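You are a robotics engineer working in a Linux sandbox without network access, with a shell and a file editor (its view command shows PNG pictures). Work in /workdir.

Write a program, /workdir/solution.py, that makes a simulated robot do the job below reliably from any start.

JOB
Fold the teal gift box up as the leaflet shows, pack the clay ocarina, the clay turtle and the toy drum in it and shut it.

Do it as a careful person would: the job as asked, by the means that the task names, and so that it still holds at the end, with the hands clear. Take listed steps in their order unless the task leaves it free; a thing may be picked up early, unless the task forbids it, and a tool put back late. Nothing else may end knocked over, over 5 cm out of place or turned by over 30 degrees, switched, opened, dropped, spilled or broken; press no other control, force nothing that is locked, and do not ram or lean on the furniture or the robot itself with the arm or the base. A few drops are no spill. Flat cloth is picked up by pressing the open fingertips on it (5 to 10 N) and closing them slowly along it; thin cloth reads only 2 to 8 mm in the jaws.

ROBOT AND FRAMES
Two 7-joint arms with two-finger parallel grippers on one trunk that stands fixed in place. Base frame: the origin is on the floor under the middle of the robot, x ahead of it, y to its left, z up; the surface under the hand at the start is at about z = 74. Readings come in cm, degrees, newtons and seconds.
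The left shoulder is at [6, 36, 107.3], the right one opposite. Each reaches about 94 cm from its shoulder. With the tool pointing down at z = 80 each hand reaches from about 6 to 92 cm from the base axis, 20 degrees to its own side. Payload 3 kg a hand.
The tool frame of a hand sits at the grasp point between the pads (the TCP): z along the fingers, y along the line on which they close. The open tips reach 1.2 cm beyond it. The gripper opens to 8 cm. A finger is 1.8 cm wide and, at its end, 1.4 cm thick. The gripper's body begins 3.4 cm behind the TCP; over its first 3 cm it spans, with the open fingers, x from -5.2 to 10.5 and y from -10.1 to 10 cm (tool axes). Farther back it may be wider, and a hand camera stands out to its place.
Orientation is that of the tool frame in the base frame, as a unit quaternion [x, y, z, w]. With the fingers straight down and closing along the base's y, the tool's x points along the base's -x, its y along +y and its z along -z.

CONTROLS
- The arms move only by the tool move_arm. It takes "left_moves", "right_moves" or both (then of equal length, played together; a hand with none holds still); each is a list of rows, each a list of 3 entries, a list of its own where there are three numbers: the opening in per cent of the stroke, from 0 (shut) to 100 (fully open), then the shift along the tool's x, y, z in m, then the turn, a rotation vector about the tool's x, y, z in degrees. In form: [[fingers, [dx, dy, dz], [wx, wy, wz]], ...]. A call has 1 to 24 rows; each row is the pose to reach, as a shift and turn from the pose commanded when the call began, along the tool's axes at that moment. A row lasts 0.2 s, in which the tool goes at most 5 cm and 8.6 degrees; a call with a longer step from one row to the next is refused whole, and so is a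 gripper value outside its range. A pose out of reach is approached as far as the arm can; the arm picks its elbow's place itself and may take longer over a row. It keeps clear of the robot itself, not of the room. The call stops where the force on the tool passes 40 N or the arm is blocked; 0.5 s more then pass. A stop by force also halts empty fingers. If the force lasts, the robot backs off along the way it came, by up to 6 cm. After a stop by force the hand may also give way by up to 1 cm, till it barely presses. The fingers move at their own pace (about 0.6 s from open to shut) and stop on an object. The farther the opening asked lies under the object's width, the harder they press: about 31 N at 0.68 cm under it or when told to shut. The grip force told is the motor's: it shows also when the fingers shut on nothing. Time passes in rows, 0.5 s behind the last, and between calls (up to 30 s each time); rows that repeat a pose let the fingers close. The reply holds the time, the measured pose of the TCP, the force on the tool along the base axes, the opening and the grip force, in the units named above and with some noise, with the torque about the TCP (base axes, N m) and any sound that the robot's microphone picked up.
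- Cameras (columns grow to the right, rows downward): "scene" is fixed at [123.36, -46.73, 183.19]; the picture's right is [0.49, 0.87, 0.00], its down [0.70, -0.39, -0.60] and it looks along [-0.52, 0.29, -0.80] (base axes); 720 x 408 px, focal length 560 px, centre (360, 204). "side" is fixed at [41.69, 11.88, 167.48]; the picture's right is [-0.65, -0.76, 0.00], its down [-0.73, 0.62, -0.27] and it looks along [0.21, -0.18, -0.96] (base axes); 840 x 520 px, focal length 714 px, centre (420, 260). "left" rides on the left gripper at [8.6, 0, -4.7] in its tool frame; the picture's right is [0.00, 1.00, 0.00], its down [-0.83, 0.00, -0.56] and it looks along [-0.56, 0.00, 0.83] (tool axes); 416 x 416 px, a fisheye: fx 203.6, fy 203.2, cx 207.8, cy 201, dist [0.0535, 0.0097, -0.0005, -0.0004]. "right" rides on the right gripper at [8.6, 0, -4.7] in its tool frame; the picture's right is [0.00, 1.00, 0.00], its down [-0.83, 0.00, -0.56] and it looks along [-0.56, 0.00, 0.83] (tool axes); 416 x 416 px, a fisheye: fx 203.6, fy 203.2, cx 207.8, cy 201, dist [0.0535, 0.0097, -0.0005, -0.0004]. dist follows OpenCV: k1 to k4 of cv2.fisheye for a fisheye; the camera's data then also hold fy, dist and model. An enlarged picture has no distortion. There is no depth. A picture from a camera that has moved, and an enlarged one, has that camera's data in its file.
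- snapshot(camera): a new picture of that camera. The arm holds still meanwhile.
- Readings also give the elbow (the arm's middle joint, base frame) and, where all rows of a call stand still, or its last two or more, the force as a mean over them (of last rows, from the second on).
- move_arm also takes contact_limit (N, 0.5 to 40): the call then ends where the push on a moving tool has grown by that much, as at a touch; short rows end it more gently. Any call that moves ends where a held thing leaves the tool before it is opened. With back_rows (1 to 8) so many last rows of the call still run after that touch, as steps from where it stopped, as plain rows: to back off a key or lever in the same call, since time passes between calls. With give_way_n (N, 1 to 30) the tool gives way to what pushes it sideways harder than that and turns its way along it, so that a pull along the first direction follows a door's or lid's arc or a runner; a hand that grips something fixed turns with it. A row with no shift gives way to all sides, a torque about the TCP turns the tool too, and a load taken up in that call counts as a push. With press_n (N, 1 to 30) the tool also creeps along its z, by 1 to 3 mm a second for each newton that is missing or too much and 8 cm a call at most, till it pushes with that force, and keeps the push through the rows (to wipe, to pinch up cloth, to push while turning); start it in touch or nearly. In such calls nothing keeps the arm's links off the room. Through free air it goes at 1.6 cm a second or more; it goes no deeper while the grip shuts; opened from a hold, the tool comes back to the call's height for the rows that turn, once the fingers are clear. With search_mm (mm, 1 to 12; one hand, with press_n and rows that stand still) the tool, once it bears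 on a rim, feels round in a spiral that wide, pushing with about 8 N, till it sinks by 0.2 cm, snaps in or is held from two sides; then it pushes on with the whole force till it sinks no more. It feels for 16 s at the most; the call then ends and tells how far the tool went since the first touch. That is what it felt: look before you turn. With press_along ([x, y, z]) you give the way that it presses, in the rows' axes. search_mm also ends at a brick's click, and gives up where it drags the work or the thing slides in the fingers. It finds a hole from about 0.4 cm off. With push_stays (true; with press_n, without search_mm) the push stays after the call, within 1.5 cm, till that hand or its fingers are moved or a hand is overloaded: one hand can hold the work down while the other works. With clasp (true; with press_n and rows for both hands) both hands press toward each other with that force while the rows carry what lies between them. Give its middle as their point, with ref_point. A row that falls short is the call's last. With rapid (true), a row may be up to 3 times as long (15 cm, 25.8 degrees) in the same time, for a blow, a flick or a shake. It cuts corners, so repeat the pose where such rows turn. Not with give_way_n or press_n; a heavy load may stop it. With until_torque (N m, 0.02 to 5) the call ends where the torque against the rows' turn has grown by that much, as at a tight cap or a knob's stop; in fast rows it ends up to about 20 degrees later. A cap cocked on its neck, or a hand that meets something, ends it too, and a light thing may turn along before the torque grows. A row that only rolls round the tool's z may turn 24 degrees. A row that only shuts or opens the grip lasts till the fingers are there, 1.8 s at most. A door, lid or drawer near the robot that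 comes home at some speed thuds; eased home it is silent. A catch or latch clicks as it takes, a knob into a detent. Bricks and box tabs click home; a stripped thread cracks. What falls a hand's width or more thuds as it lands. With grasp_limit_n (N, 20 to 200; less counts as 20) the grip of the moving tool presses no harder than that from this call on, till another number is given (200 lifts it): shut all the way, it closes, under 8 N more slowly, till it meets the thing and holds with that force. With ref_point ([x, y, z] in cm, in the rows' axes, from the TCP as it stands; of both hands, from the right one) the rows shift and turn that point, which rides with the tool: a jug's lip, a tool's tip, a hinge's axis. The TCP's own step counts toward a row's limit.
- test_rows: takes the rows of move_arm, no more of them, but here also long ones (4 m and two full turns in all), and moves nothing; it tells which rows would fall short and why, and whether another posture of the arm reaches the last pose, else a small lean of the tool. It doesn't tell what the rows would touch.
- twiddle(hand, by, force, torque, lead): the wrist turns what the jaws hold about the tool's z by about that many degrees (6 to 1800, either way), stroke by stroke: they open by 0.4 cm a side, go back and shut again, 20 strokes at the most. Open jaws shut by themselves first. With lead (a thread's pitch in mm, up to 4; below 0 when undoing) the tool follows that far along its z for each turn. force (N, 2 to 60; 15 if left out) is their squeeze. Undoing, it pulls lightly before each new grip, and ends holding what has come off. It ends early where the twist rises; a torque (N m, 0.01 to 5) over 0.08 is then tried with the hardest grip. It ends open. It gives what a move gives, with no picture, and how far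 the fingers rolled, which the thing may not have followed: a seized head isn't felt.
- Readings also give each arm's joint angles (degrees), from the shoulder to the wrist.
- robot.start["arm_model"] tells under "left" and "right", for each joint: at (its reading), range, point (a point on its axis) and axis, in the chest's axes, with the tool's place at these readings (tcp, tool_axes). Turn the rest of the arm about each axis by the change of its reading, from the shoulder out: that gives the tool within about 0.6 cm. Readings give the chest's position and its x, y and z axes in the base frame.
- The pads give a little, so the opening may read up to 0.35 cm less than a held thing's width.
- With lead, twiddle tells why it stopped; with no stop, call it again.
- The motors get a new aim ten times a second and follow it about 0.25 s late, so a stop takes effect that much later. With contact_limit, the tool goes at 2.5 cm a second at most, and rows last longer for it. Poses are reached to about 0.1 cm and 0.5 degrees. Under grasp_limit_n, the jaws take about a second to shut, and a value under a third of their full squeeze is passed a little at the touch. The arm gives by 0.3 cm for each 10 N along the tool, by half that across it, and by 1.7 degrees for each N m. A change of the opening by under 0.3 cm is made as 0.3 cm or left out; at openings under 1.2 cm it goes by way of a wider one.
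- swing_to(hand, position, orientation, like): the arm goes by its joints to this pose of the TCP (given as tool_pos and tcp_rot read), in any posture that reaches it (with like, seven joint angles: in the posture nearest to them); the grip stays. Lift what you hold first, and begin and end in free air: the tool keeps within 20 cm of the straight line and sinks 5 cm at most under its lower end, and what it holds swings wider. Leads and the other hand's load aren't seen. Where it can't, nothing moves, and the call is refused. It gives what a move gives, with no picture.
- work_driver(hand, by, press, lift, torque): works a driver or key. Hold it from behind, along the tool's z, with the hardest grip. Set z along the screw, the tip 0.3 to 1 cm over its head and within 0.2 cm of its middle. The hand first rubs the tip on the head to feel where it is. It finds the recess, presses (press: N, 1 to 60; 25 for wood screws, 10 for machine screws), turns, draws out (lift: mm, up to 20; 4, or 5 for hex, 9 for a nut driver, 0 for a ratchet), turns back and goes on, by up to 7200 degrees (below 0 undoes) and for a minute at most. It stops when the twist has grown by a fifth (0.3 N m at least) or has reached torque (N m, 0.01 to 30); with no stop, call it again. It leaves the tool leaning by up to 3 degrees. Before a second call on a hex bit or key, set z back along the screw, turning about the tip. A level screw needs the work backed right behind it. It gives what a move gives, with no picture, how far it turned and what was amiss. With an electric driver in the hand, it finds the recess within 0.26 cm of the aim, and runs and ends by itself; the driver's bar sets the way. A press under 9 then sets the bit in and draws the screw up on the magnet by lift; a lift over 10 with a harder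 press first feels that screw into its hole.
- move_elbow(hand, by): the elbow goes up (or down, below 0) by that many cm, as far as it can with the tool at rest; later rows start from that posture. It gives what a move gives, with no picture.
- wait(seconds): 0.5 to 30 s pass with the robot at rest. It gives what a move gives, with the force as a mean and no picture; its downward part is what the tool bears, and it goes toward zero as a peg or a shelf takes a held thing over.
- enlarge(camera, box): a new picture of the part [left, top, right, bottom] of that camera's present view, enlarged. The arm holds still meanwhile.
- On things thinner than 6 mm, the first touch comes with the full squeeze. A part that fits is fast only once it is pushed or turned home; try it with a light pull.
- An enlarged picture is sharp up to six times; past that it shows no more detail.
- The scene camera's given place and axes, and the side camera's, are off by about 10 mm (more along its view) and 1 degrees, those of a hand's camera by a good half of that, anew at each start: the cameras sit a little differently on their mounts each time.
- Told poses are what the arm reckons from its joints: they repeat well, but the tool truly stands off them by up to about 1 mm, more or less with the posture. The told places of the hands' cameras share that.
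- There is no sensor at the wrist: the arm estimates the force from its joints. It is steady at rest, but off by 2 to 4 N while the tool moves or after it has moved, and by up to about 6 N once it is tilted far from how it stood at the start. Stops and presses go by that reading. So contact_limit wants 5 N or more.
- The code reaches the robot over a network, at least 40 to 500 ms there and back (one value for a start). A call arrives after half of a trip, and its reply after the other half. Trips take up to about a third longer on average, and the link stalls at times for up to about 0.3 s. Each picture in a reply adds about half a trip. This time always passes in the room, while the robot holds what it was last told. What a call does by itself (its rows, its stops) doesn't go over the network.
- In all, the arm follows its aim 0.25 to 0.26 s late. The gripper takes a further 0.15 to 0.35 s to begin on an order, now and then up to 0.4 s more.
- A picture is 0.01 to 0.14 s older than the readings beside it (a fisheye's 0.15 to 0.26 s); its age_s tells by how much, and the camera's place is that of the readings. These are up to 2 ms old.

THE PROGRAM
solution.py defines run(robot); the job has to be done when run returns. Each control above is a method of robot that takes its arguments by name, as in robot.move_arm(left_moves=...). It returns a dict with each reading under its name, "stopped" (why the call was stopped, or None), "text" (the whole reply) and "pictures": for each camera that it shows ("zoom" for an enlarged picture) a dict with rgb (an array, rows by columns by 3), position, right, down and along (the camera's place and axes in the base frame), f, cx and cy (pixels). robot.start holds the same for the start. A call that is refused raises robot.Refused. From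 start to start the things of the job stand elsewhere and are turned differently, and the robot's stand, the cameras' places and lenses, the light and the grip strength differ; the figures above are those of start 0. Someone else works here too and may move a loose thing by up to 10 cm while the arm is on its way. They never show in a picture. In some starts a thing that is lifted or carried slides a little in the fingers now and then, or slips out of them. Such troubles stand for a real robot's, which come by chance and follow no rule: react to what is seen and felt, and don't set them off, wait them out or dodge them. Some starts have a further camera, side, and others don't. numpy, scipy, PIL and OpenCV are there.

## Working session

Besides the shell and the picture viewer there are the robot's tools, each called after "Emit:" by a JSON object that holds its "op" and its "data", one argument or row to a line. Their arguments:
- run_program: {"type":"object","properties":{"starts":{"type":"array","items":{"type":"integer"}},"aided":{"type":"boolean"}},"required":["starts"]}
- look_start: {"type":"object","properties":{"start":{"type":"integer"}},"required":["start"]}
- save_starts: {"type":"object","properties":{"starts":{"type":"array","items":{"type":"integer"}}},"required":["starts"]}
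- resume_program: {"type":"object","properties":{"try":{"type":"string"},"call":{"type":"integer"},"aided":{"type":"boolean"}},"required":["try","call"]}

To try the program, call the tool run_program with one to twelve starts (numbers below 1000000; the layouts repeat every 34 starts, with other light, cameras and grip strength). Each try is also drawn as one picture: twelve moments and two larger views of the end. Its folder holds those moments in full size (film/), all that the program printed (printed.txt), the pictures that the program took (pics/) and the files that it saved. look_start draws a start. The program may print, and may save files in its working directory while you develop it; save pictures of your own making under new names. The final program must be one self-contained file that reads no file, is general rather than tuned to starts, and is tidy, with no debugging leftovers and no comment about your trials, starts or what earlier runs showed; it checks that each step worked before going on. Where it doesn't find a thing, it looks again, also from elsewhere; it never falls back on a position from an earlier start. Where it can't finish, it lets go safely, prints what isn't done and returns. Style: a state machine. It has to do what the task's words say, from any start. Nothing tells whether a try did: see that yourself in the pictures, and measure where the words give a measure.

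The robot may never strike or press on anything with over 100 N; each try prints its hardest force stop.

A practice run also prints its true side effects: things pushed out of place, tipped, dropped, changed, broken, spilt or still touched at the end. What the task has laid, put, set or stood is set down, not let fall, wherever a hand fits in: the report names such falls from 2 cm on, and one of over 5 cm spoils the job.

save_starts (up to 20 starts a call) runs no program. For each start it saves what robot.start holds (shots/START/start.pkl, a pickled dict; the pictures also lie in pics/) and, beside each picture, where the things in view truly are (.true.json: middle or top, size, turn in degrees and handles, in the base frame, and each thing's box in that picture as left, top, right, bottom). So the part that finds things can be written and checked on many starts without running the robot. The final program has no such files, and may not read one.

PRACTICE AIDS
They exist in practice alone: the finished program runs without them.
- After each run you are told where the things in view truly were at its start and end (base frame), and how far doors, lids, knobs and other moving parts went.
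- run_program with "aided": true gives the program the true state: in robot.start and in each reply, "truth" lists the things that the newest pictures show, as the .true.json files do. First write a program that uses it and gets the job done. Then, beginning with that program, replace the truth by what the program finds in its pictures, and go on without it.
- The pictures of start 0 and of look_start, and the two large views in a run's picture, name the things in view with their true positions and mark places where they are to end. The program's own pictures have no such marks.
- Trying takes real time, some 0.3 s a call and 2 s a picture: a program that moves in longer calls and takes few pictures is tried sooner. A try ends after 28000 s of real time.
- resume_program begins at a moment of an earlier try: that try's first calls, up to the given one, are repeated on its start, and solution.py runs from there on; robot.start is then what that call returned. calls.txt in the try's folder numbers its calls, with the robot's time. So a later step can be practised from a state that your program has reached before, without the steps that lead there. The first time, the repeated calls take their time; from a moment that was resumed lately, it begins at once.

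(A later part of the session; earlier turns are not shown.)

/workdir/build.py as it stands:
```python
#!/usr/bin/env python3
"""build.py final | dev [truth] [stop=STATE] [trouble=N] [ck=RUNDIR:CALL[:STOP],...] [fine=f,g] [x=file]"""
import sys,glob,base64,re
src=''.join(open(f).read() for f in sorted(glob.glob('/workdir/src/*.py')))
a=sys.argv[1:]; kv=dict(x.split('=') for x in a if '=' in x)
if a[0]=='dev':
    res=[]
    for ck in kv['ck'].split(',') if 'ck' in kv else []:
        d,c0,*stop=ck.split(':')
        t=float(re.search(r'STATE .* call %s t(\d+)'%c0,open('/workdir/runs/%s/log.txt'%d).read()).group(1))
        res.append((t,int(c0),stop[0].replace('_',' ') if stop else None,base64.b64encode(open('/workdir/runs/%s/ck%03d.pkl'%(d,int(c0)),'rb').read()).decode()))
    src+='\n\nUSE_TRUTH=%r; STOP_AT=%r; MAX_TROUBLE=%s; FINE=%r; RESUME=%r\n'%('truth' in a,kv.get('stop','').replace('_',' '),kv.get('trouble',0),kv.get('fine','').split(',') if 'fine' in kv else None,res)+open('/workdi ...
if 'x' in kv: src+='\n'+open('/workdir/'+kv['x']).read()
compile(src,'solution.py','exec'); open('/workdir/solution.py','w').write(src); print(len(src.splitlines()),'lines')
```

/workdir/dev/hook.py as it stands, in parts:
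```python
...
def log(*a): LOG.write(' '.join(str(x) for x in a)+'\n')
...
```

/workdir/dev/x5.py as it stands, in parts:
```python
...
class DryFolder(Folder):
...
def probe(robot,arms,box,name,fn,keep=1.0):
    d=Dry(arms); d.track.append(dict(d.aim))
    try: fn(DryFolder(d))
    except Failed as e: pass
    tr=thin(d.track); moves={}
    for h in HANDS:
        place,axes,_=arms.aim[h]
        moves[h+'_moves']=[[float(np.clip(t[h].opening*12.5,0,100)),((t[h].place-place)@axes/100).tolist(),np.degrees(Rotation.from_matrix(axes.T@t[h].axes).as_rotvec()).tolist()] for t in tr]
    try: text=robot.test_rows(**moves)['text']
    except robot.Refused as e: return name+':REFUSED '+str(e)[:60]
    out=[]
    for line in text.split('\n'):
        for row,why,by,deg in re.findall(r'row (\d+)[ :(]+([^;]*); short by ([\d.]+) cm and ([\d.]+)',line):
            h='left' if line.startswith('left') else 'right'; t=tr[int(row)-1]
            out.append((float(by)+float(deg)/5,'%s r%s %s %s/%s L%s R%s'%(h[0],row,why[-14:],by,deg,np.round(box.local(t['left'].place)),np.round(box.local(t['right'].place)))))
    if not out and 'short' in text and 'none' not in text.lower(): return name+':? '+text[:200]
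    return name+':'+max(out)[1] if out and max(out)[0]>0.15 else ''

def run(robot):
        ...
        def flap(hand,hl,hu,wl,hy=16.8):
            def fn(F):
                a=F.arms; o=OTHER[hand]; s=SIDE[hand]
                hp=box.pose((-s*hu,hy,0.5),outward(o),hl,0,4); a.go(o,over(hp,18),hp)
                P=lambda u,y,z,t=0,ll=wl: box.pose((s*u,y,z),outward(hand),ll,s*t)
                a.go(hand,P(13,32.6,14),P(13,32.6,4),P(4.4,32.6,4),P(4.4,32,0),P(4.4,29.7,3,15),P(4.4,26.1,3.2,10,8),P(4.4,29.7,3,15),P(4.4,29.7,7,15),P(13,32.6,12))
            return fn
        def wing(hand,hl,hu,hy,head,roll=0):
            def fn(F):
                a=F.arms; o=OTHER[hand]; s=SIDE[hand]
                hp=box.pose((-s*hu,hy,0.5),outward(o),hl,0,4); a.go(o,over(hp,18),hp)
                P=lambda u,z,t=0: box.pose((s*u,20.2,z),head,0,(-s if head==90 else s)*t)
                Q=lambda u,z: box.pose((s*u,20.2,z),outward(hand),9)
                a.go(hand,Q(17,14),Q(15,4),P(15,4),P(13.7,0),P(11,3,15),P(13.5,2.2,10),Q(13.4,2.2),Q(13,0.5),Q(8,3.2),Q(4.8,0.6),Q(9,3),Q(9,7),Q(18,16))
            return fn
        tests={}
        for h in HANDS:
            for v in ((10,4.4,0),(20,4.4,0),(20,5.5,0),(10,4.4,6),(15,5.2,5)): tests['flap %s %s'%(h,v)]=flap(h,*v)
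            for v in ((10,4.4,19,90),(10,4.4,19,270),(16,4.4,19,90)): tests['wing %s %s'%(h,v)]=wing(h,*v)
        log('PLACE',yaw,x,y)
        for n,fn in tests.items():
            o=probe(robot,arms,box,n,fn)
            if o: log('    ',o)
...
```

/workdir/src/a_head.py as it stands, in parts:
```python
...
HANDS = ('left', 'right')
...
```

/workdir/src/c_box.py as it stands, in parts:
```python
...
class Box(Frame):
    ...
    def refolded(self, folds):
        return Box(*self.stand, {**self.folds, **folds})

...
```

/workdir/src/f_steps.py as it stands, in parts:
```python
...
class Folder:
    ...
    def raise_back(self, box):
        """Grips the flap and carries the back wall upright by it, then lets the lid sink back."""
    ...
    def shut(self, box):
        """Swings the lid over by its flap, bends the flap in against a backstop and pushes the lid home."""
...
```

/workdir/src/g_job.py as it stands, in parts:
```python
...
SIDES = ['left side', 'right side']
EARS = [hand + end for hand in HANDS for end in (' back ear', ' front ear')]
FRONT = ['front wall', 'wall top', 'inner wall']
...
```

Emit:
{"op": "run_program", "data": {
  "starts": [36],
  "aided": true
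}}

```text
start 36: the program ran to its end; ended at 41 s after 105 calls; force stops 0; side effects: none; picture: runs/046_start36/film.png
truly, at the start (base frame, cm): teal gift box middle [59.5, -3.9, 74.1], turned 91.0 degrees; clay ocarina middle [64.4, 14.5, 75.1], turned -19.0 degrees; teal gift box inside top [59.3, -3.9, 74.3], turned 91.0 degrees; clay turtle middle [65.9, 21.5, 75.1], turned 170.0 degrees; toy drum middle [43.8, 14.4, 75.1], turned 152.0 degrees; leaflet middle [59.8, 38.0, 87.3], turned 5.0 degrees; teal gift box left side middle [59.7, -14.1, 74.1], turned to -0.0 degrees (shut 90.0, open 0.0); teal gift box left front ear middle [69.5, -13.9, 74.1], turned to -0.0 degrees (shut 90.0, open 0.0); teal gift box front wall middle [69.2, -3.7, 74.1], turned to -0.0 degrees (shut 90.0, open 0.0); teal gift box wall top middle [72.1, -3.6, 74.1], turned to -0.0 degrees (shut 90.0, open 0.0); teal gift box left back ear middle [50.0, -14.4, 74.1], turned to 0.0 degrees (shut 90.0, open 0.0); teal gift box back wall middle [49.7, -4.2, 74.1], turned to -0.0 degrees (shut 90.0, open 0.0); teal gift box inner wall middle [74.9, -3.5, 74.1], turned to 0.0 degrees (shut 90.0, open 0.0); teal gift box right side middle [59.2, 6.3, 74.1], turned to -0.0 degrees (shut 90.0, open 0.0); teal gift box right front ear middle [68.9, 6.5, 74.1], turned to -0.0 degrees (shut 90.0, open 0.0); teal gift box right back ear middle [49.5, 6.0, 74.1], turned to 0.0 degrees (shut 90.0, open 0.0)
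truly, at the end (base frame, cm): teal gift box middle [59.5, -3.9, 74.1], turned 91.0 degrees; clay ocarina middle [64.4, 14.5, 75.1], turned -19.0 degrees; teal gift box inside top [59.3, -3.9, 74.3], turned 91.0 degrees; clay turtle middle [65.9, 21.5, 75.1], turned 170.0 degrees; toy drum middle [43.8, 14.4, 75.1], turned 152.0 degrees; teal gift box right back ear middle [49.5, 6.0, 74.1], turned to 0.0 degrees (shut 90.0, open 0.0); teal gift box back wall middle [49.7, -4.2, 74.1], turned to -0.0 degrees (shut 90.0, open 0.0); teal gift box right side middle [59.2, 6.3, 74.1], turned to -0.0 degrees (shut 90.0, open 0.0); teal gift box right lid wing middle [40.0, 4.7, 74.1], turned to 0.0 degrees (shut 90.0, open 0.0); teal gift box lid middle [40.5, -4.4, 74.1], turned to 0.0 degrees (shut 90.0, open 0.0); teal gift box left back ear middle [50.0, -14.4, 74.1], turned to 0.0 degrees (shut 90.0, open 0.0); teal gift box left side middle [59.7, -14.1, 74.1], turned to -0.0 degrees (shut 90.0, open 0.0); teal gift box right front ear middle [68.9, 6.5, 74.1], turned to -0.0 degrees (shut 90.0, open 0.0); teal gift box front wall middle [69.2, -3.7, 74.1], turned to -0.0 degrees (shut 90.0, open 0.0); teal gift box left lid wing middle [40.5, -13.5, 74.1], turned to 0.0 degrees (shut 90.0, open 0.0); teal gift box wall top middle [72.1, -3.6, 74.1], turned to -0.0 degrees (shut 90.0, open 0.0)
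truly, parts that move: teal gift box left side turns from 90 (shut) to 0 (open) degrees: -0 at the start, -0 to -0 on the way, -0 at the end; teal gift box left front ear turns from 90 (shut) to 0 (open) degrees: -0 at the start, -0 to -0 on the way, -0 at the end; teal gift box front wall turns from 90 (shut) to 0 (open) degrees: -0 at the start, -0 to -0 on the way, -0 at the end; teal gift box wall top turns from 90 (shut) to 0 (open) degrees: -0 at the start, -0 to -0 on the way, -0 at the end; teal gift box left back ear turns from 90 (shut) to 0 (open) degrees: 0 at the start, 0 to 0 on the way, 0 at the end; teal gift box back wall turns from 90 (shut) to 0 (open) degrees: -0 at the start, -0 to -0 on the way, -0 at the end; teal gift box inner wall turns from 90 (shut) to 0 (open) degrees: 0 at the start, 0 to 0 on the way, 0 at the end; teal gift box right side turns from 90 (shut) to 0 (open) degrees: -0 at the start, -0 to -0 on the way, -0 at the end
```

```bash
cd /workdir && cut -c1-200 runs/046_start36/log.txt | grep -v "^  [0-9]"; cd dev && timeout 500 python3 p1.py | cut -c1-90
```

```text
PLACE 90 53 -4
     flap left (10, 4.4, 0):l r5  the other arm 0.5/0.0 L[ 4. 33.  5.] R[-5. 17.  2.]
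     flap left (20, 4.4, 0):l r6 e robot's body 0.5/0.0 L[ 4. 32.  1.] R[-5. 17.  2.]
     flap left (20, 5.5, 0):l r6 e robot's body 0.5/0.0 L[ 4. 32.  1.] R[-6. 17.  2.]
     flap left (10, 4.4, 6):l r6 e robot's body 0.5/0.0 L[ 5. 32.  1.] R[-5. 17.  2.]
     flap left (15, 5.2, 5):l r6 e robot's body 0.5/0.0 L[ 5. 32.  1.] R[-6. 17.  2.]
     wing left (16, 4.4, 19, 90):l r18  the other arm 3.7/0.0 L[ 5. 20.  2.] R[-5. 19.  2.]
     flap right (10, 4.4, 0):r r3  the shoulder) 2.9/0.0 L[ 5. 17.  2.] R[-13.  33.  15.]
     flap right (20, 4.4, 0):r r3  the shoulder) 2.9/0.0 L[ 5. 17.  2.] R[-13.  33.  15.]
     flap right (20, 5.5, 0):r r3  the shoulder) 2.9/0.0 L[ 6. 17.  2.] R[-13.  33.  15.]
     flap right (10, 4.4, 6):r r3  the shoulder) 4.9/1.0 L[ 5. 17.  2.] R[-13.  33.  15.]
     flap right (15, 5.2, 5):r r3  the shoulder) 4.8/1.0 L[ 6. 17.  2.] R[-13.  33.  15.]
     wing right (10, 4.4, 19, 90):r r17  the other arm 0.8/0.0 L[ 5. 19.  2.] R[-8. 20.  4.]
     wing right (16, 4.4, 19, 90):r r9  the other arm 4.1/0.0 L[ 5. 19.  2.] R[-14.  20.   1.]
PLACE 90 53 -15
     flap left (10, 4.4, 0):l r6 e robot's body 0.5/0.0 L[ 4. 32.  1.] R[-5. 17.  2.]
     flap left (20, 4.4, 0):l r6 e robot's body 0.5/0.0 L[ 4. 32.  1.] R[-5. 17.  2.]
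     flap left (20, 5.5, 0):l r6 e robot's body 0.5/0.0 L[ 4. 32.  1.] R[-6. 17.  2.]
     flap left (10, 4.4, 6):l r6 e robot's body 0.5/0.0 L[ 5. 32.  1.] R[-5. 17.  2.]
     flap left (15, 5.2, 5):l r6 e robot's body 0.5/0.0 L[ 5. 32.  1.] R[-6. 17.  2.]
     wing left (10, 4.4, 19, 90):l r17  the other arm 2.0/0.0 L[ 8. 20.  4.] R[-5. 19.  2.]
     wing left (10, 4.4, 19, 270):l r17  the other arm 2.0/0.0 L[ 8. 20.  4.] R[-5. 19.  2.]
     flap right (10, 4.4, 0):r r3  the shoulder) 10.1/0.0 L[ 5. 17.  2.] R[-13.  33.  15.]
     flap right (20, 4.4, 0):r r3  the shoulder) 10.1/0.0 L[ 5. 17.  2.] R[-13.  33.  15.]
     flap right (20, 5.5, 0):r r3  the shoulder) 10.1/0.0 L[ 6. 17.  2.] R[-13.  33.  15.]
     flap right (10, 4.4, 6):r r3  the shoulder) 10.5/2.0 L[ 5. 17.  2.] R[-13.  33.  15.]
     flap right (15, 5.2, 5):r r3  the shoulder) 10.4/2.0 L[ 6. 17.  2.] R[-13.  33.  15.]
     wing right (10, 4.4, 19, 90):r r17  the other arm 1.8/0.0 L[ 5. 19.  2.] R[-8. 20.  4.]
     wing right (10, 4.4, 19, 270):r r9  the shoulder) 3.3/0.0 L[ 5. 19.  2.] R[-14.  20.   1.]
     wing right (16, 4.4, 19, 90):r r18  the other arm 2.7/0.0 L[ 5. 19.  2.] R[-5. 20.  2.]
PLACE 90 57 -15
     flap left (10, 4.4, 0):l r5  the other arm 1.7/0.0 L[ 4. 33.  5.] R[-5. 17.  2.]
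     flap left (10, 4.4, 6):l r5  the other arm 0.4/0.0 L[ 5. 33.  5.] R[-5. 17.  2.]
     wing left (10, 4.4, 19, 90):l r17  the other arm 0.4/0.0 L[ 8. 20.  4.] R[-5. 19.  2.]
     wing left (10, 4.4, 19, 270):l r17  the other arm 0.4/0.0 L[ 8. 20.  4.] R[-5. 19.  2.]
     wing left (16, 4.4, 19, 90):l r18  the other arm 2.8/0.0 L[ 5. 20.  2.] R[-5. 19.  2.]
     flap right (10, 4.4, 0):r r3  the shoulder) 6.5/0.0 L[ 5. 17.  2.] R[-13.  33.  15.]
     flap right (20, 4.4, 0):r r3  the shoulder) 6.5/0.0 L[ 5. 17.  2.] R[-13.  33.  15.]
     flap right (20, 5.5, 0):r r3  the shoulder) 6.5/0.0 L[ 6. 17.  2.] R[-13.  33.  15.]
     flap right (10, 4.4, 6):r r3  the shoulder) 7.0/1.0 L[ 5. 17.  2.] R[-13.  33.  15.]
     flap right (15, 5.2, 5):r r3  the shoulder) 6.7/1.0 L[ 6. 17.  2.] R[-13.  33.  15.]
PLACE 90 57 -22
     flap left (10, 4.4, 0):l r8  the other arm 2.4/6.0 L[ 5. 26.  4.] R[-5. 17.  2.]
     flap left (10, 4.4, 6):l r8  the other arm 1.9/3.0 L[ 5. 26.  4.] R[-5. 17.  2.]
     wing left (10, 4.4, 19, 90):l r17  the other arm 2.1/0.0 L[ 8. 20.  4.] R[-5. 19.  2.]
     wing left (10, 4.4, 19, 270):l r17  the other arm 2.1/0.0 L[ 8. 20.  4.] R[-5. 19.  2.]
     wing left (16, 4.4, 19, 90):l r18  the other arm 0.9/0.0 L[ 5. 20.  2.] R[-5. 19.  2.]
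     flap right (10, 4.4, 0):r r3  the shoulder) 7.3/0.0 L[ 5. 17.  2.] R[-13.  33.  15.]
     flap right (20, 4.4, 0):r r3  the shoulder) 7.3/0.0 L[ 5. 17.  2.] R[-13.  33.  15.]
     flap right (20, 5.5, 0):r r3  the shoulder) 7.3/0.0 L[ 6. 17.  2.] R[-13.  33.  15.]
     flap right (10, 4.4, 6):r r3  the shoulder) 7.2/2.0 L[ 5. 17.  2.] R[-13.  33.  15.]
     flap right (15, 5.2, 5):r r3  the shoulder) 7.2/1.0 L[ 6. 17.  2.] R[-13.  33.  15.]
PLACE 270 42 -6
     flap left (10, 4.4, 0):l r7 m is stretched 0.5/2.0 L[ 4. 30.  4.] R[-5. 17.  2.]
     flap left (20, 4.4, 0):l r7 m is stretched 0.5/2.0 L[ 4. 30.  4.] R[-5. 17.  2.]
     flap left (20, 5.5, 0):l r7 m is stretched 0.5/2.0 L[ 4. 30.  4.] R[-6. 17.  2.]
PLACE 270 44 -14
     flap left (10, 4.4, 0):l r5 m is stretched 6.8/0.0 L[ 4. 33.  5.] R[-5. 17.  2.]
     flap left (20, 4.4, 0):l r5 m is stretched 6.8/0.0 L[ 4. 33.  5.] R[-5. 17.  2.]
     flap left (20, 5.5, 0):l r5 m is stretched 6.8/0.0 L[ 4. 33.  5.] R[-6. 17.  2.]
     flap left (10, 4.4, 6):l r5 m is stretched 4.6/0.0 L[ 5. 33.  5.] R[-5. 17.  2.]
     flap left (15, 5.2, 5):l r5 m is stretched 5.1/0.0 L[ 5. 33.  5.] R[-6. 17.  2.]
0 (58 -15 -91)->(43.0 -14.5) tr 0.0 0.0 0.0 sh 0.0 | l 125/-16 c3.7 -3.4,1.6 c0.0 | r 294/
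1 (67 -14 68)->(57.0 -13.5) tr 0.0 0.0 0.0 sh 0.0 | l -22/-8 c0.7 -3.4,1.6 c0.0 | l 53/-8 
2 (60 -4 91)->(53.5 -4.0) tr 0.0 0.0 0.0 sh 0.0 | l 116/0 c1.5 -3.4,1.6 c0.0 | l -55/0 c1.
3 (56 1 71)->(52.0 -1.0) tr 0.0 0.0 0.0 sh 0.0 | l 251/0 c0.0 -3.4,1.6 c0.0 | l 89/-24 c2.
4 (68 -18 110)->(56.0 -15.0) tr 0.0 0.0 0.0 sh 0.0 | l 42/-40 c7.0 -3.4,1.6 c0.0 | l -56/0
5 (57 -8 101)->(53.5 -16.0) tr 0.0 0.0 0.0 sh 0.0 | r 278/0 c2.5 -3.4,1.6 c0.0 | l 133/0 c
6 (52 -1 -114)->(42.0 -2.0) tr 0.0 0.0 0.0 sh 0.0 | l 120/-16 c1.6 -3.4,1.6 c0.0 | l 181/-
7 (65 -2 94)->(54.0 -5.0) tr 0.0 0.0 0.0 sh 0.0 | l -32/0 c0.0 -3.4,1.6 c0.0 | l 91/0 c0.0
8 (62 -11 80)->(56.5 -11.5) tr 0.0 0.0 0.0 sh 0.0 | l 88/0 c0.0 -3.4,1.6 c0.0 | r 281/0 c0
9 (51 -11 108)->(52.0 -13.5) tr 0.0 0.0 0.0 sh 0.0 | l 40/0 c0.0 -3.4,1.6 c0.0 | l 219/0 c
10 (70 -16 73)->(56.5 -14.5) tr 0.0 0.0 0.0 sh 0.0 | l -49/-8 c0.9 -3.4,1.6 c0.0 | l 52/-8
11 (63 -3 85)->(56.0 -10.0) tr 0.0 1.0 0.0 sh 0.0 =>(57.0 -10.0) 0.0 0.0 sh 0.0 | l 11/-24
12 (67 -10 112)->(57.0 -13.0) tr 0.0 0.0 0.0 sh 0.0 | l -17/0 c0.7 -3.4,1.6 c0.0 | l 191/0
13 (60 -13 119)->(56.5 -14.5) tr 0.0 0.0 0.0 sh 0.0 | l 22/-32 c2.7 -3.4,1.6 c0.0 | l -14/
14 (65 -20 82)->(53.5 -18.5) tr 0.0 3.5 0.0 sh 0.0 =>(57.0 -13.5) 0.0 0.0 sh 0.0 | r 352/-
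15 (53 -6 -92)->(45.0 -10.0) tr 0.0 0.0 0.0 sh 0.0 | r 281/0 c0.3 -3.4,1.6 c0.0 | l 244/0 
16 (51 -23 113)->(48.5 -23.5) tr 0.0 0.0 0.0 sh 0.0 | l 88/0 c0.0 -3.4,1.6 c0.0 | l 235/0 
17 (65 -11 77)->(56.0 -10.0) tr 0.0 1.0 0.0 sh 0.0 =>(57.0 -9.5) 0.0 0.0 sh 0.0 | l -18/-2
18 (64 -0 85)->(54.0 -5.0) tr 0.0 0.0 0.0 sh 0.0 | l -9/0 c0.0 -3.4,1.6 c0.0 | l 151/0 c0.
19 (61 -16 65)->(57.0 -13.5) tr 0.0 0.0 0.0 sh 0.0 | l 136/0 c0.0 -3.4,1.6 c0.0 | l 252/0 
20 (68 -8 81)->(56.0 -10.0) tr 0.0 1.0 0.0 sh 0.0 =>(57.0 -10.0) 0.0 0.0 sh 0.0 | l -17/-2
21 (60 -3 96)->(56.0 -10.0) tr 0.0 1.5 0.0 sh 0.0 =>(57.5 -10.0) 0.0 0.0 sh 0.0 | l 92/0 c
22 (70 -14 91)->(57.0 -13.5) tr 0.0 0.0 0.0 sh 0.0 | l -33/-24 c2.0 -3.4,1.6 c0.0 | l 46/0
23 (60 -13 121)->(55.5 -13.5) tr 0.0 0.0 0.0 sh 0.0 | l -26/-16 c1.7 -3.4,1.6 c0.0 | r 286
24 (56 -0 -121)->(42.0 -2.0) tr 0.0 0.0 0.0 sh 0.0 | l -54/0 c0.8 -3.4,1.6 c0.0 | l -62/0 
25 (47 -8 -80)->(45.0 -10.0) tr 0.0 0.0 0.0 sh 0.0 | l -26/-16 c1.3 -3.4,1.6 c0.0 | l -11/
26 (69 -2 93)->(56.5 -11.5) tr 0.0 5.5 0.0 sh 0.0 =>(62.0 -5.0) 0.0 0.0 sh 0.0 | l -43/-32
27 (56 -21 -93)->(42.5 -15.5) tr 0.0 0.0 0.0 sh 0.0 | r 272/0 c0.5 -3.4,1.6 c0.0 | l 58/-8
28 (51 -6 100)->(52.5 -6.5) tr 0.0 0.0 0.0 sh 0.0 | l 43/0 c0.0 -3.4,1.6 c0.0 | l -50/0 c1
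29 (67 -13 76)->(57.0 -13.0) tr 0.0 0.0 0.0 sh 0.0 | l -53/-24 c3.5 -3.4,1.6 c0.0 | l 90/-
30 (58 -14 62)->(57.0 -13.5) tr 0.0 0.0 0.0 sh 0.0 | r 317/0 c0.5 -3.4,1.6 c0.0 | l 49/0 c
31 (63 -20 65)->(54.0 -18.0) tr 0.0 0.0 0.0 sh 0.0 | l 56/0 c0.0 -3.4,1.6 c0.0 | l 36/-16 
32 (62 -12 68)->(57.0 -13.0) tr 0.0 0.5 0.0 sh 0.0 | l 123/-16 c3.4 -3.4,1.6 c0.0 | l 186/
33 (62 -11 101)->(57.0 -13.0) tr 0.0 0.0 0.0 sh 0.0 | l -1/-16 c8.8 -3.4,1.6 c0.0 | r 276/
```

```bash
cd /workdir && python3 - <<'EOF'
s=open('dev/x5.py').read()
a=s.index("        for h in HANDS:\n            for v in"); b=s.index("        log('PLACE'")
s=s[:a]+'''        for v in ((10,4.4,0),(18,5.2,0),(18,5.2,4)): tests['flap %s'%(v,)]=flap(l,*v)
        for h in HANDS:
            for v in ((10,4.4,19,90),(10,4.4,19,270),(7,4.7,19,90)): tests['wing %s %s'%(h,v)]=wing(h,*v)
        b1=box.refolded(dict.fromkeys(SIDES+EARS+FRONT,90.)); b2=b1.refolded({'back wall':23,'lid':6,'flap':50})
        tests.update({'raiseB':lambda F:F.raise_back(b1),'shut':lambda F:F.shut(b2)})
'''+s[b:s.index('PLACES=')]+'PLACES=[(90,x,y) for y in (-3,-9,-15,-22) for x in (58,61,64)]+[(270,x,y) for x,y in ((40,-2),(43,-2),(46,-10),(41,-16),(46,-16))]\n'
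open('dev/x5.py','w').write(s)
EOF
./build.py dev x=dev/x5.py
```

```text
1660 lines
```

Emit:
{"op": "run_program", "data": {
  "starts": [36],
  "aided": true
}}

```text
start 36: the program ran to its end; ended at 82 s after 206 calls; force stops 0; side effects: none; picture: runs/047_start36/film.png
truly, at the start (base frame, cm): teal gift box middle [59.5, -3.9, 74.1], turned 91.0 degrees; clay ocarina middle [64.4, 14.5, 75.1], turned -19.0 degrees; teal gift box inside top [59.3, -3.9, 74.3], turned 91.0 degrees; clay turtle middle [65.9, 21.5, 75.1], turned 170.0 degrees; toy drum middle [43.8, 14.4, 75.1], turned 152.0 degrees; leaflet middle [59.8, 38.0, 87.3], turned 5.0 degrees; teal gift box left side middle [59.7, -14.1, 74.1], turned to -0.0 degrees (shut 90.0, open 0.0); teal gift box left front ear middle [69.5, -13.9, 74.1], turned to -0.0 degrees (shut 90.0, open 0.0); teal gift box front wall middle [69.2, -3.7, 74.1], turned to -0.0 degrees (shut 90.0, open 0.0); teal gift box wall top middle [72.1, -3.6, 74.1], turned to -0.0 degrees (shut 90.0, open 0.0); teal gift box left back ear middle [50.0, -14.4, 74.1], turned to 0.0 degrees (shut 90.0, open 0.0); teal gift box back wall middle [49.7, -4.2, 74.1], turned to -0.0 degrees (shut 90.0, open 0.0); teal gift box inner wall middle [74.9, -3.5, 74.1], turned to 0.0 degrees (shut 90.0, open 0.0); teal gift box right side middle [59.2, 6.3, 74.1], turned to -0.0 degrees (shut 90.0, open 0.0); teal gift box right front ear middle [68.9, 6.5, 74.1], turned to -0.0 degrees (shut 90.0, open 0.0); teal gift box right back ear middle [49.5, 6.0, 74.1], turned to 0.0 degrees (shut 90.0, open 0.0)
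truly, at the end (base frame, cm): teal gift box middle [59.5, -3.9, 74.1], turned 91.0 degrees; clay ocarina middle [64.4, 14.5, 75.1], turned -19.0 degrees; teal gift box inside top [59.3, -3.9, 74.3], turned 91.0 degrees; clay turtle middle [65.9, 21.5, 75.1], turned 170.0 degrees; toy drum middle [43.8, 14.4, 75.1], turned 152.0 degrees; teal gift box back wall middle [49.7, -4.2, 74.1], turned to -0.0 degrees (shut 90.0, open 0.0); teal gift box right back ear middle [49.5, 6.0, 74.1], turned to 0.0 degrees (shut 90.0, open 0.0); teal gift box right side middle [59.2, 6.3, 74.1], turned to -0.0 degrees (shut 90.0, open 0.0); teal gift box lid middle [40.5, -4.4, 74.1], turned to 0.0 degrees (shut 90.0, open 0.0); teal gift box left back ear middle [50.0, -14.4, 74.1], turned to 0.0 degrees (shut 90.0, open 0.0); teal gift box left side middle [59.7, -14.1, 74.1], turned to -0.0 degrees (shut 90.0, open 0.0); teal gift box right lid wing middle [40.0, 4.7, 74.1], turned to 0.0 degrees (shut 90.0, open 0.0); teal gift box front wall middle [69.2, -3.7, 74.1], turned to -0.0 degrees (shut 90.0, open 0.0); teal gift box right front ear middle [68.9, 6.5, 74.1], turned to -0.0 degrees (shut 90.0, open 0.0); teal gift box wall top middle [72.1, -3.6, 74.1], turned to -0.0 degrees (shut 90.0, open 0.0); teal gift box left lid wing middle [40.5, -13.5, 74.1], turned to 0.0 degrees (shut 90.0, open 0.0)
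truly, parts that move: teal gift box left side turns from 90 (shut) to 0 (open) degrees: -0 at the start, -0 to -0 on the way, -0 at the end; teal gift box left front ear turns from 90 (shut) to 0 (open) degrees: -0 at the start, -0 to -0 on the way, -0 at the end; teal gift box front wall turns from 90 (shut) to 0 (open) degrees: -0 at the start, -0 to -0 on the way, -0 at the end; teal gift box wall top turns from 90 (shut) to 0 (open) degrees: -0 at the start, -0 to -0 on the way, -0 at the end; teal gift box left back ear turns from 90 (shut) to 0 (open) degrees: 0 at the start, 0 to 0 on the way, 0 at the end; teal gift box back wall turns from 90 (shut) to 0 (open) degrees: -0 at the start, -0 to -0 on the way, -0 at the end; teal gift box inner wall turns from 90 (shut) to 0 (open) degrees: 0 at the start, 0 to 0 on the way, 0 at the end; teal gift box right side turns from 90 (shut) to 0 (open) degrees: -0 at the start, -0 to -0 on the way, -0 at the end
```

```bash
cd /workdir && grep -v "^  [0-9]" runs/047_start36/log.txt | sed -e 's/the other arm/OTH/; s/m is stretched/STR/; s/  */ /g; s/\. / /g' | cut -c1-110
```

```text
PLACE 90 58 -3
 flap (18, 5.2, 0):l r10 OTH 1.0/0.0 L[ 4 30 8.] R[-6 17 2.]
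PLACE 90 61 -3
 flap (18, 5.2, 0):l r10 OTH 2.1/0.0 L[ 4 30 8.] R[-6 17 2.]
PLACE 90 64 -3
 flap (18, 5.2, 0):l r10 OTH 1.2/0.0 L[ 4 30 8.] R[-6 17 2.]
 shut:l r19 STR 1.4/4.0 L[ 3 -5 8.] R[-0 9 5.]
PLACE 90 58 -9
 flap (10, 4.4, 0):l r5 OTH 1.9/0.0 L[ 4 33 5.] R[-5 17 2.]
PLACE 90 61 -9
 flap (10, 4.4, 0):l r5 OTH 1.6/0.0 L[ 4 33 5.] R[-5 17 2.]
 shut:l r19 STR 1.3/4.0 L[ 3 -5 8.] R[-0 9 5.]
PLACE 90 64 -9
 flap (10, 4.4, 0):l r5 OTH 1.3/0.0 L[ 4 33 5.] R[-5 17 2.]
 flap (18, 5.2, 0):l r10 OTH 1.3/0.0 L[ 4 30 8.] R[-6 17 2.]
 flap (18, 5.2, 4):l r10 OTH 0.5/0.0 L[ 4 30 8.] R[-6 17 2.]
 shut:l r19 STR 3.8/11.0 L[ 3 -5 8.] R[-0 9 5.]
PLACE 90 58 -15
 flap (10, 4.4, 0):l r6 OTH 4.1/0.0 L[ 4 32 1.] R[-5 17 2.]
 wing left (10, 4.4, 19, 90):l r17 OTH 0.4/0.0 L[ 8 20 4.] R[-5 19 2.]
 wing left (10, 4.4, 19, 270):l r17 OTH 0.4/0.0 L[ 8 20 4.] R[-5 19 2.]
 shut:l r19 STR 1.8/5.0 L[ 3 -5 8.] R[-0 9 5.]
PLACE 90 61 -15
 flap (10, 4.4, 0):l r5 OTH 2.7/0.0 L[ 4 33 5.] R[-5 17 2.]
 wing left (10, 4.4, 19, 90):l r18 OTH 1.9/0.0 L[ 5 20 2.] R[-5 19 2.]
 wing left (10, 4.4, 19, 270):l r18 OTH 2.1/0.0 L[ 5 20 2.] R[-5 19 2.]
 shut:l r19 STR 4.2/12.0 L[ 3 -5 8.] R[-0 9 5.]
PLACE 90 64 -15
 flap (10, 4.4, 0):l r5 OTH 2.6/0.0 L[ 4 33 5.] R[-5 17 2.]
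 shut:l r11 STR 0.4/2.0 L[ 3 -4 14.] R[-19 -9 10.]
PLACE 90 58 -22
 flap (10, 4.4, 0):l r8 OTH 2.9/8.0 L[ 5 26 4.] R[-5 17 2.]
 wing left (10, 4.4, 19, 90):l r17 OTH 2.0/0.0 L[ 8 20 4.] R[-5 19 2.]
 wing left (10, 4.4, 19, 270):l r17 OTH 2.0/0.0 L[ 8 20 4.] R[-5 19 2.]
 wing left (7, 4.7, 19, 90):l r18 OTH 4.0/0.0 L[ 5 20 2.] R[-5 19 2.]
 shut:l r19 STR 6.3/18.0 L[ 3 -5 8.] R[0 9 5.]
PLACE 90 61 -22
 flap (10, 4.4, 0):l r6 OTH 3.4/0.0 L[ 4 32 1.] R[-5 17 2.]
 wing left (10, 4.4, 19, 90):l r18 OTH 4.2/0.0 L[ 5 20 2.] R[-5 19 2.]
 wing left (10, 4.4, 19, 270):l r18 OTH 4.2/0.0 L[ 5 20 2.] R[-5 19 2.]
 shut:l r11 STR 1.3/5.0 L[ 3 -4 14.] R[-19 -9 10.]
PLACE 90 64 -22
 flap (10, 4.4, 0):l r5 OTH 2.6/0.0 L[ 4 33 5.] R[-5 17 2.]
 wing left (10, 4.4, 19, 90):l r18 OTH 2.2/0.0 L[ 5 20 2.] R[-5 19 2.]
 wing left (10, 4.4, 19, 270):l r18 OTH 2.2/0.0 L[ 5 20 2.] R[-5 19 2.]
 shut:l r11 STR 2.6/11.0 L[ 3 -4 14.] R[-19 -9 10.]
PLACE 270 40 -2
PLACE 270 43 -2
PLACE 270 46 -10
PLACE 270 41 -16
PLACE 270 46 -16
 shut:l r17 STR 3.5/3.0 L[-0 13 7.] R[-3 -4 14.]
```

```bash
cd /workdir && wc -l src/*.py && cat src/a_head.py src/b_arms.py
```

```text
   44 src/a_head.py
  193 src/b_arms.py
   90 src/c_box.py
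  233 src/d_eyes.py
  159 src/e_plan.py
  417 src/f_steps.py
  322 src/g_job.py
 1458 total
"""Fold the teal gift box, pack three toys in it and shut it.

Lengths are in cm, angles in degrees. Box work is described in the box's own frame:
U across the box toward the robot's left, Y from the front wall toward the lid, Z up from the table.
"""
from collections import Counter, namedtuple

import cv2
import numpy as np
from scipy.ndimage import map_coordinates
from scipy.spatial.transform import Rotation

HANDS = ('left', 'right')
SIDE = {'left': 1, 'right': -1}
OTHER = {'left': 'right', 'right': 'left'}
TABLE = 74.0
LEAFLET_LEAN = 0.5      # the leaflet leans away to the left by at least this much for each cm of height


def vec(*values):
    return np.array(values, float)


def sind(angle):
    return np.sin(np.radians(angle))


def cosd(angle):
    return np.cos(np.radians(angle))


def unit(angle):
    return vec(cosd(angle), sind(angle))


def steps(start, end, size):
    """Values from just after start up to end, at most size apart."""
    return np.linspace(start, end, int(np.ceil(abs(end - start) / size - 1e-6)) + 1)[1:]


class Failed(Exception):
    """A step did not go as planned; the state machine looks again and decides."""


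# ---------------------------------------------------------------- arms

TIP = 1.25              # fingertips beyond the TCP
FINGER = 1.25           # from a finger's pad to its back
HALF_WIDTH = 0.9        # half a finger's width
GRASP_LEVEL = 0.45      # fingertips over the floor when they take a toy
WRIST = 21.0            # wrist above the TCP, along the tool
REACH = 78.0            # comfortable distance from shoulder to wrist
SHOULDER = {'left': vec(6, 36, 107.3), 'right': vec(6, -36, 107.3)}
MID_HEADING = {'left': 95.0, 'right': 230.0}    # middle of each wrist's travel
UPPER_ARM_ROLL = {'left': 15.0, 'right': 22.0}  # third joint, for an elbow that stands up and a little out
DOWN = np.diag([1.0, -1.0, -1.0])

Pose = namedtuple('Pose', 'place axes opening')


def attitude(head, lean, roll):
    """Upright axes turned to a heading, leaned toward it and rolled toward its left."""
    return Rotation.from_euler('ZXY', [head, -roll, lean], degrees=True).as_matrix()


def hand_angles(hand, axes):
    """Heading (within the wrist's travel), lean and roll of a tool orientation."""
    head, roll, lean = Rotation.from_matrix(axes @ DOWN).as_euler('ZXY', degrees=True)
    return vec((head - MID_HEADING[hand] + 180) % 360 + MID_HEADING[hand] - 180, lean, -roll)


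def stretch(hand, pose):
    """Distance from the shoulder to the wrist in that pose."""
    return np.linalg.norm(pose.place - WRIST * pose.axes[:, 2] - SHOULDER[hand])


def safe_drop(z):
    """How far the TCP may sink in one row from that height, so that a thing in its way is not struck hard."""
    return max(0.85, (z - TABLE - 8) / 2)


class Frame:
    """A frame on the table. With mirror set its first axis is flipped."""

    def __init__(self, x, y, yaw=0.0, mirror=False, z=TABLE):
        self.origin = vec(x, y, z)
        self.axes = attitude(yaw, 0, 0) @ np.diag([-1.0 if mirror else 1.0, 1.0, 1.0])

    def world(self, points):
        return self.origin + np.asarray(points, float) @ self.axes.T

    def local(self, points):
        return (np.asarray(points, float) - self.origin) @ self.axes

    def pose(self, point, head, lean=0.0, roll=0.0, opening=0.0, ahead=0.0, aside=0.0):
        """The pose that puts one spot of the fingertips' plane at point.

        The camera side of the hand faces head. The spot lies ahead (toward head) and aside
        (toward head + 90) of the middle between the tips.
        """
        turn = self.axes @ attitude(head, lean, roll)
        x, z = turn[:, 0], -turn[:, 2]
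        return Pose(self.world(point) - turn @ vec(ahead, aside, -TIP), np.c_[x, np.cross(z, x), z], opening)


class Arms:
    """Moves the hands through poses given in the base frame and keeps the latest readings."""

    def __init__(self, robot):
        self.robot = robot
        self.reply = robot.start
        self.aim = {hand: self.measured(hand) for hand in HANDS}
        self.stale = set()      # hands whose aim was last taken from a reading under load
        self.clicks = 0
        self.upset = False

    def measured(self, hand):
        axes = Rotation.from_quat(self.reply[hand + '_tcp_rot']).as_matrix()
        return Pose(vec(*self.reply[hand + '_tool_pos']), axes, min(8.0, self.opening(hand)))

    def opening(self, hand):
        return self.reply[hand + '_opening']

    def holds_toy(self, hand):
        return self.aim[hand].opening == 0 and self.opening(hand) > 2.5 and self.reply[hand + '_grasp_force'] > 5

    def force(self, hand):
        return vec(*self.reply[hand + '_contact_force'])

    def tips(self, hand):
        pose = self.measured(hand)
        return pose.place + TIP * pose.axes[:, 2]

    def shifted(self, hand, shift, opening=None):
        aim = self.aim[hand]
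        return Pose(aim.place + shift, aim.axes, aim.opening if opening is None else opening)

    def raised(self, hand, by, opening=None):
        return self.shifted(hand, vec(0, 0, by), opening)

    def between(self, hand, start, end):
        return self._rows({hand: [end]}, 2, 15, {hand: start})[hand]

    def _rows(self, ways, step, turn, starts):
        """Cuts the ways into short rows, the same number for each hand."""
        rows = {hand: [] for hand in ways}
        last = dict(starts)
        for index in range(len(next(iter(ways.values())))):
            legs = {}
            for hand, way in ways.items():
                legs[hand] = [np.r_[pose.place, hand_angles(hand, pose.axes), pose.opening]
                              for pose in (last[hand], way[index])]
                last[hand] = way[index]
            count = 1
            for a, b in legs.values():
                dh, dl, dr = np.abs(b - a)[3:6]
                angle = np.sqrt(dh ** 2 + dl ** 2 + dr ** 2 + 2 * dh * dl * sind(max(abs(a[5]), abs(b[5]))))
                count = max(count, int(np.ceil(max(np.linalg.norm((b - a)[:3]) / step, angle / turn) - 1e-6)))
            share = 0.0
            while share < 1 - 1e-6:
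                share = min(1.0, share + 1 / count,
                            *[share + safe_drop(a[2] + (b[2] - a[2]) * share) / (a[2] - b[2])
                              for a, b in legs.values() if b[2] < a[2]])
                for hand, (a, b) in legs.items():
                    v = a + (b - a) * share
                    rows[hand].append(Pose(v[:3], attitude(*v[3:6]) @ DOWN, v[6]))
        return rows

    def _send(self, rows, options):
        """One call of move_arm; the aims follow what the robot then holds."""
        moves = {}
        for hand, poses in rows.items():
            place, axes, _ = self.aim[hand]
            moves[hand + '_moves'] = [
                [float(np.clip(pose.opening * 12.5, 0, 100)), ((pose.place - place) @ axes / 100).tolist(),
                 np.degrees(Rotation.from_matrix(axes.T @ pose.axes).as_rotvec()).tolist()] for pose in poses]
        self.reply = self.robot.move_arm(**moves, **options)
        self.clicks += sum(line.count('click') for line in self.reply['text'].splitlines() if line.startswith('heard'))
        stop = self.reply['stopped'] or ''
        gentle = 'press_n' in options or 'as much' in stop or 'grasp_limit_n' in options and 'left the tool' in stop
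        trouble = stop if stop and not gentle else None
        for hand, poses in rows.items():
            goal, now = poses[-1], self.measured(hand)
            short = hand + ' hand out of reach' in self.reply['text']
            off = np.linalg.norm(goal.place - now.place)
            turned = np.degrees(Rotation.from_matrix(goal.axes.T @ now.axes).magnitude())
            if stop or gentle or short:
                self.aim[hand] = Pose(now.place, goal.axes if gentle and turned < 1.7 else now.axes, goal.opening)
                self.stale.add(hand)
                if short and not stop and off > 0.7:
                    trouble = 'the %s hand fell short of its pose' % hand
                continue
            free = np.linalg.norm(goal.place - self.aim[hand].place) > 1 and np.linalg.norm(self.force(hand)) < 4.5
            if free and (hand in self.stale or off > 0.25 or turned > 0.9):
                goal = Pose(now.place, now.axes if turned > 0.9 else goal.axes, goal.opening)
                self.stale.discard(hand)
            self.aim[hand] = goal
        if trouble:
            raise Failed(trouble)
        return bool(stop)

    def move(self, ways, step=4.5, turn=8.0, **options):
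        """Plays equally long lists of poses together. Tells whether a touch ended the move."""
        rows = self._rows(ways, step, turn, self.aim)
        if len(next(iter(rows.values()))) <= 24:
            return self._send(rows, options)
        if self._send({hand: poses[:24] for hand, poses in rows.items()}, options):
            return True
        return self.move({hand: poses[24:] for hand, poses in rows.items()}, 4.9, 8.5, **options)

    def settle(self, hand):
        """Brings an elbow that has wandered back to its place: up, and a little outward of the other arm."""
        angles, aim = vec(*self.reply[hand + '_joint angles']), self.aim[hand]
        off = angles[2] - UPPER_ARM_ROLL[hand]
        if abs(off) > 12:
            angles[[0, 2, 4]] += off, -off, -angles[4]
            self.reply = self.robot.swing_to(hand=hand, position=aim.place.tolist(), like=angles.tolist(),
                                             orientation=Rotation.from_matrix(aim.axes).as_quat().tolist())

    def go(self, hand, *poses, **options):
        return self.move({hand: poses}, **options)

    def touch(self, hand, goal, step=0.3):
        """Goes toward goal till the hand meets something."""
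        return self.go(hand, goal, step=step, contact_limit=5)

    def press(self, hand, force, way=None, stay=False):
        """Presses straight down with that force, on the spot or along a way."""
        aim = self.aim[hand]
        self.go(hand, *way or [aim] * 4, press_n=force, push_stays=stay, press_along=(-aim.axes[2]).tolist())

    def grip(self, hand, pose, force):
        """Shuts the fingers in that pose and tells the width of what they hold."""
        self.go(hand, *[pose._replace(opening=0.0)] * 2, grasp_limit_n=force)
        return self.opening(hand)
```

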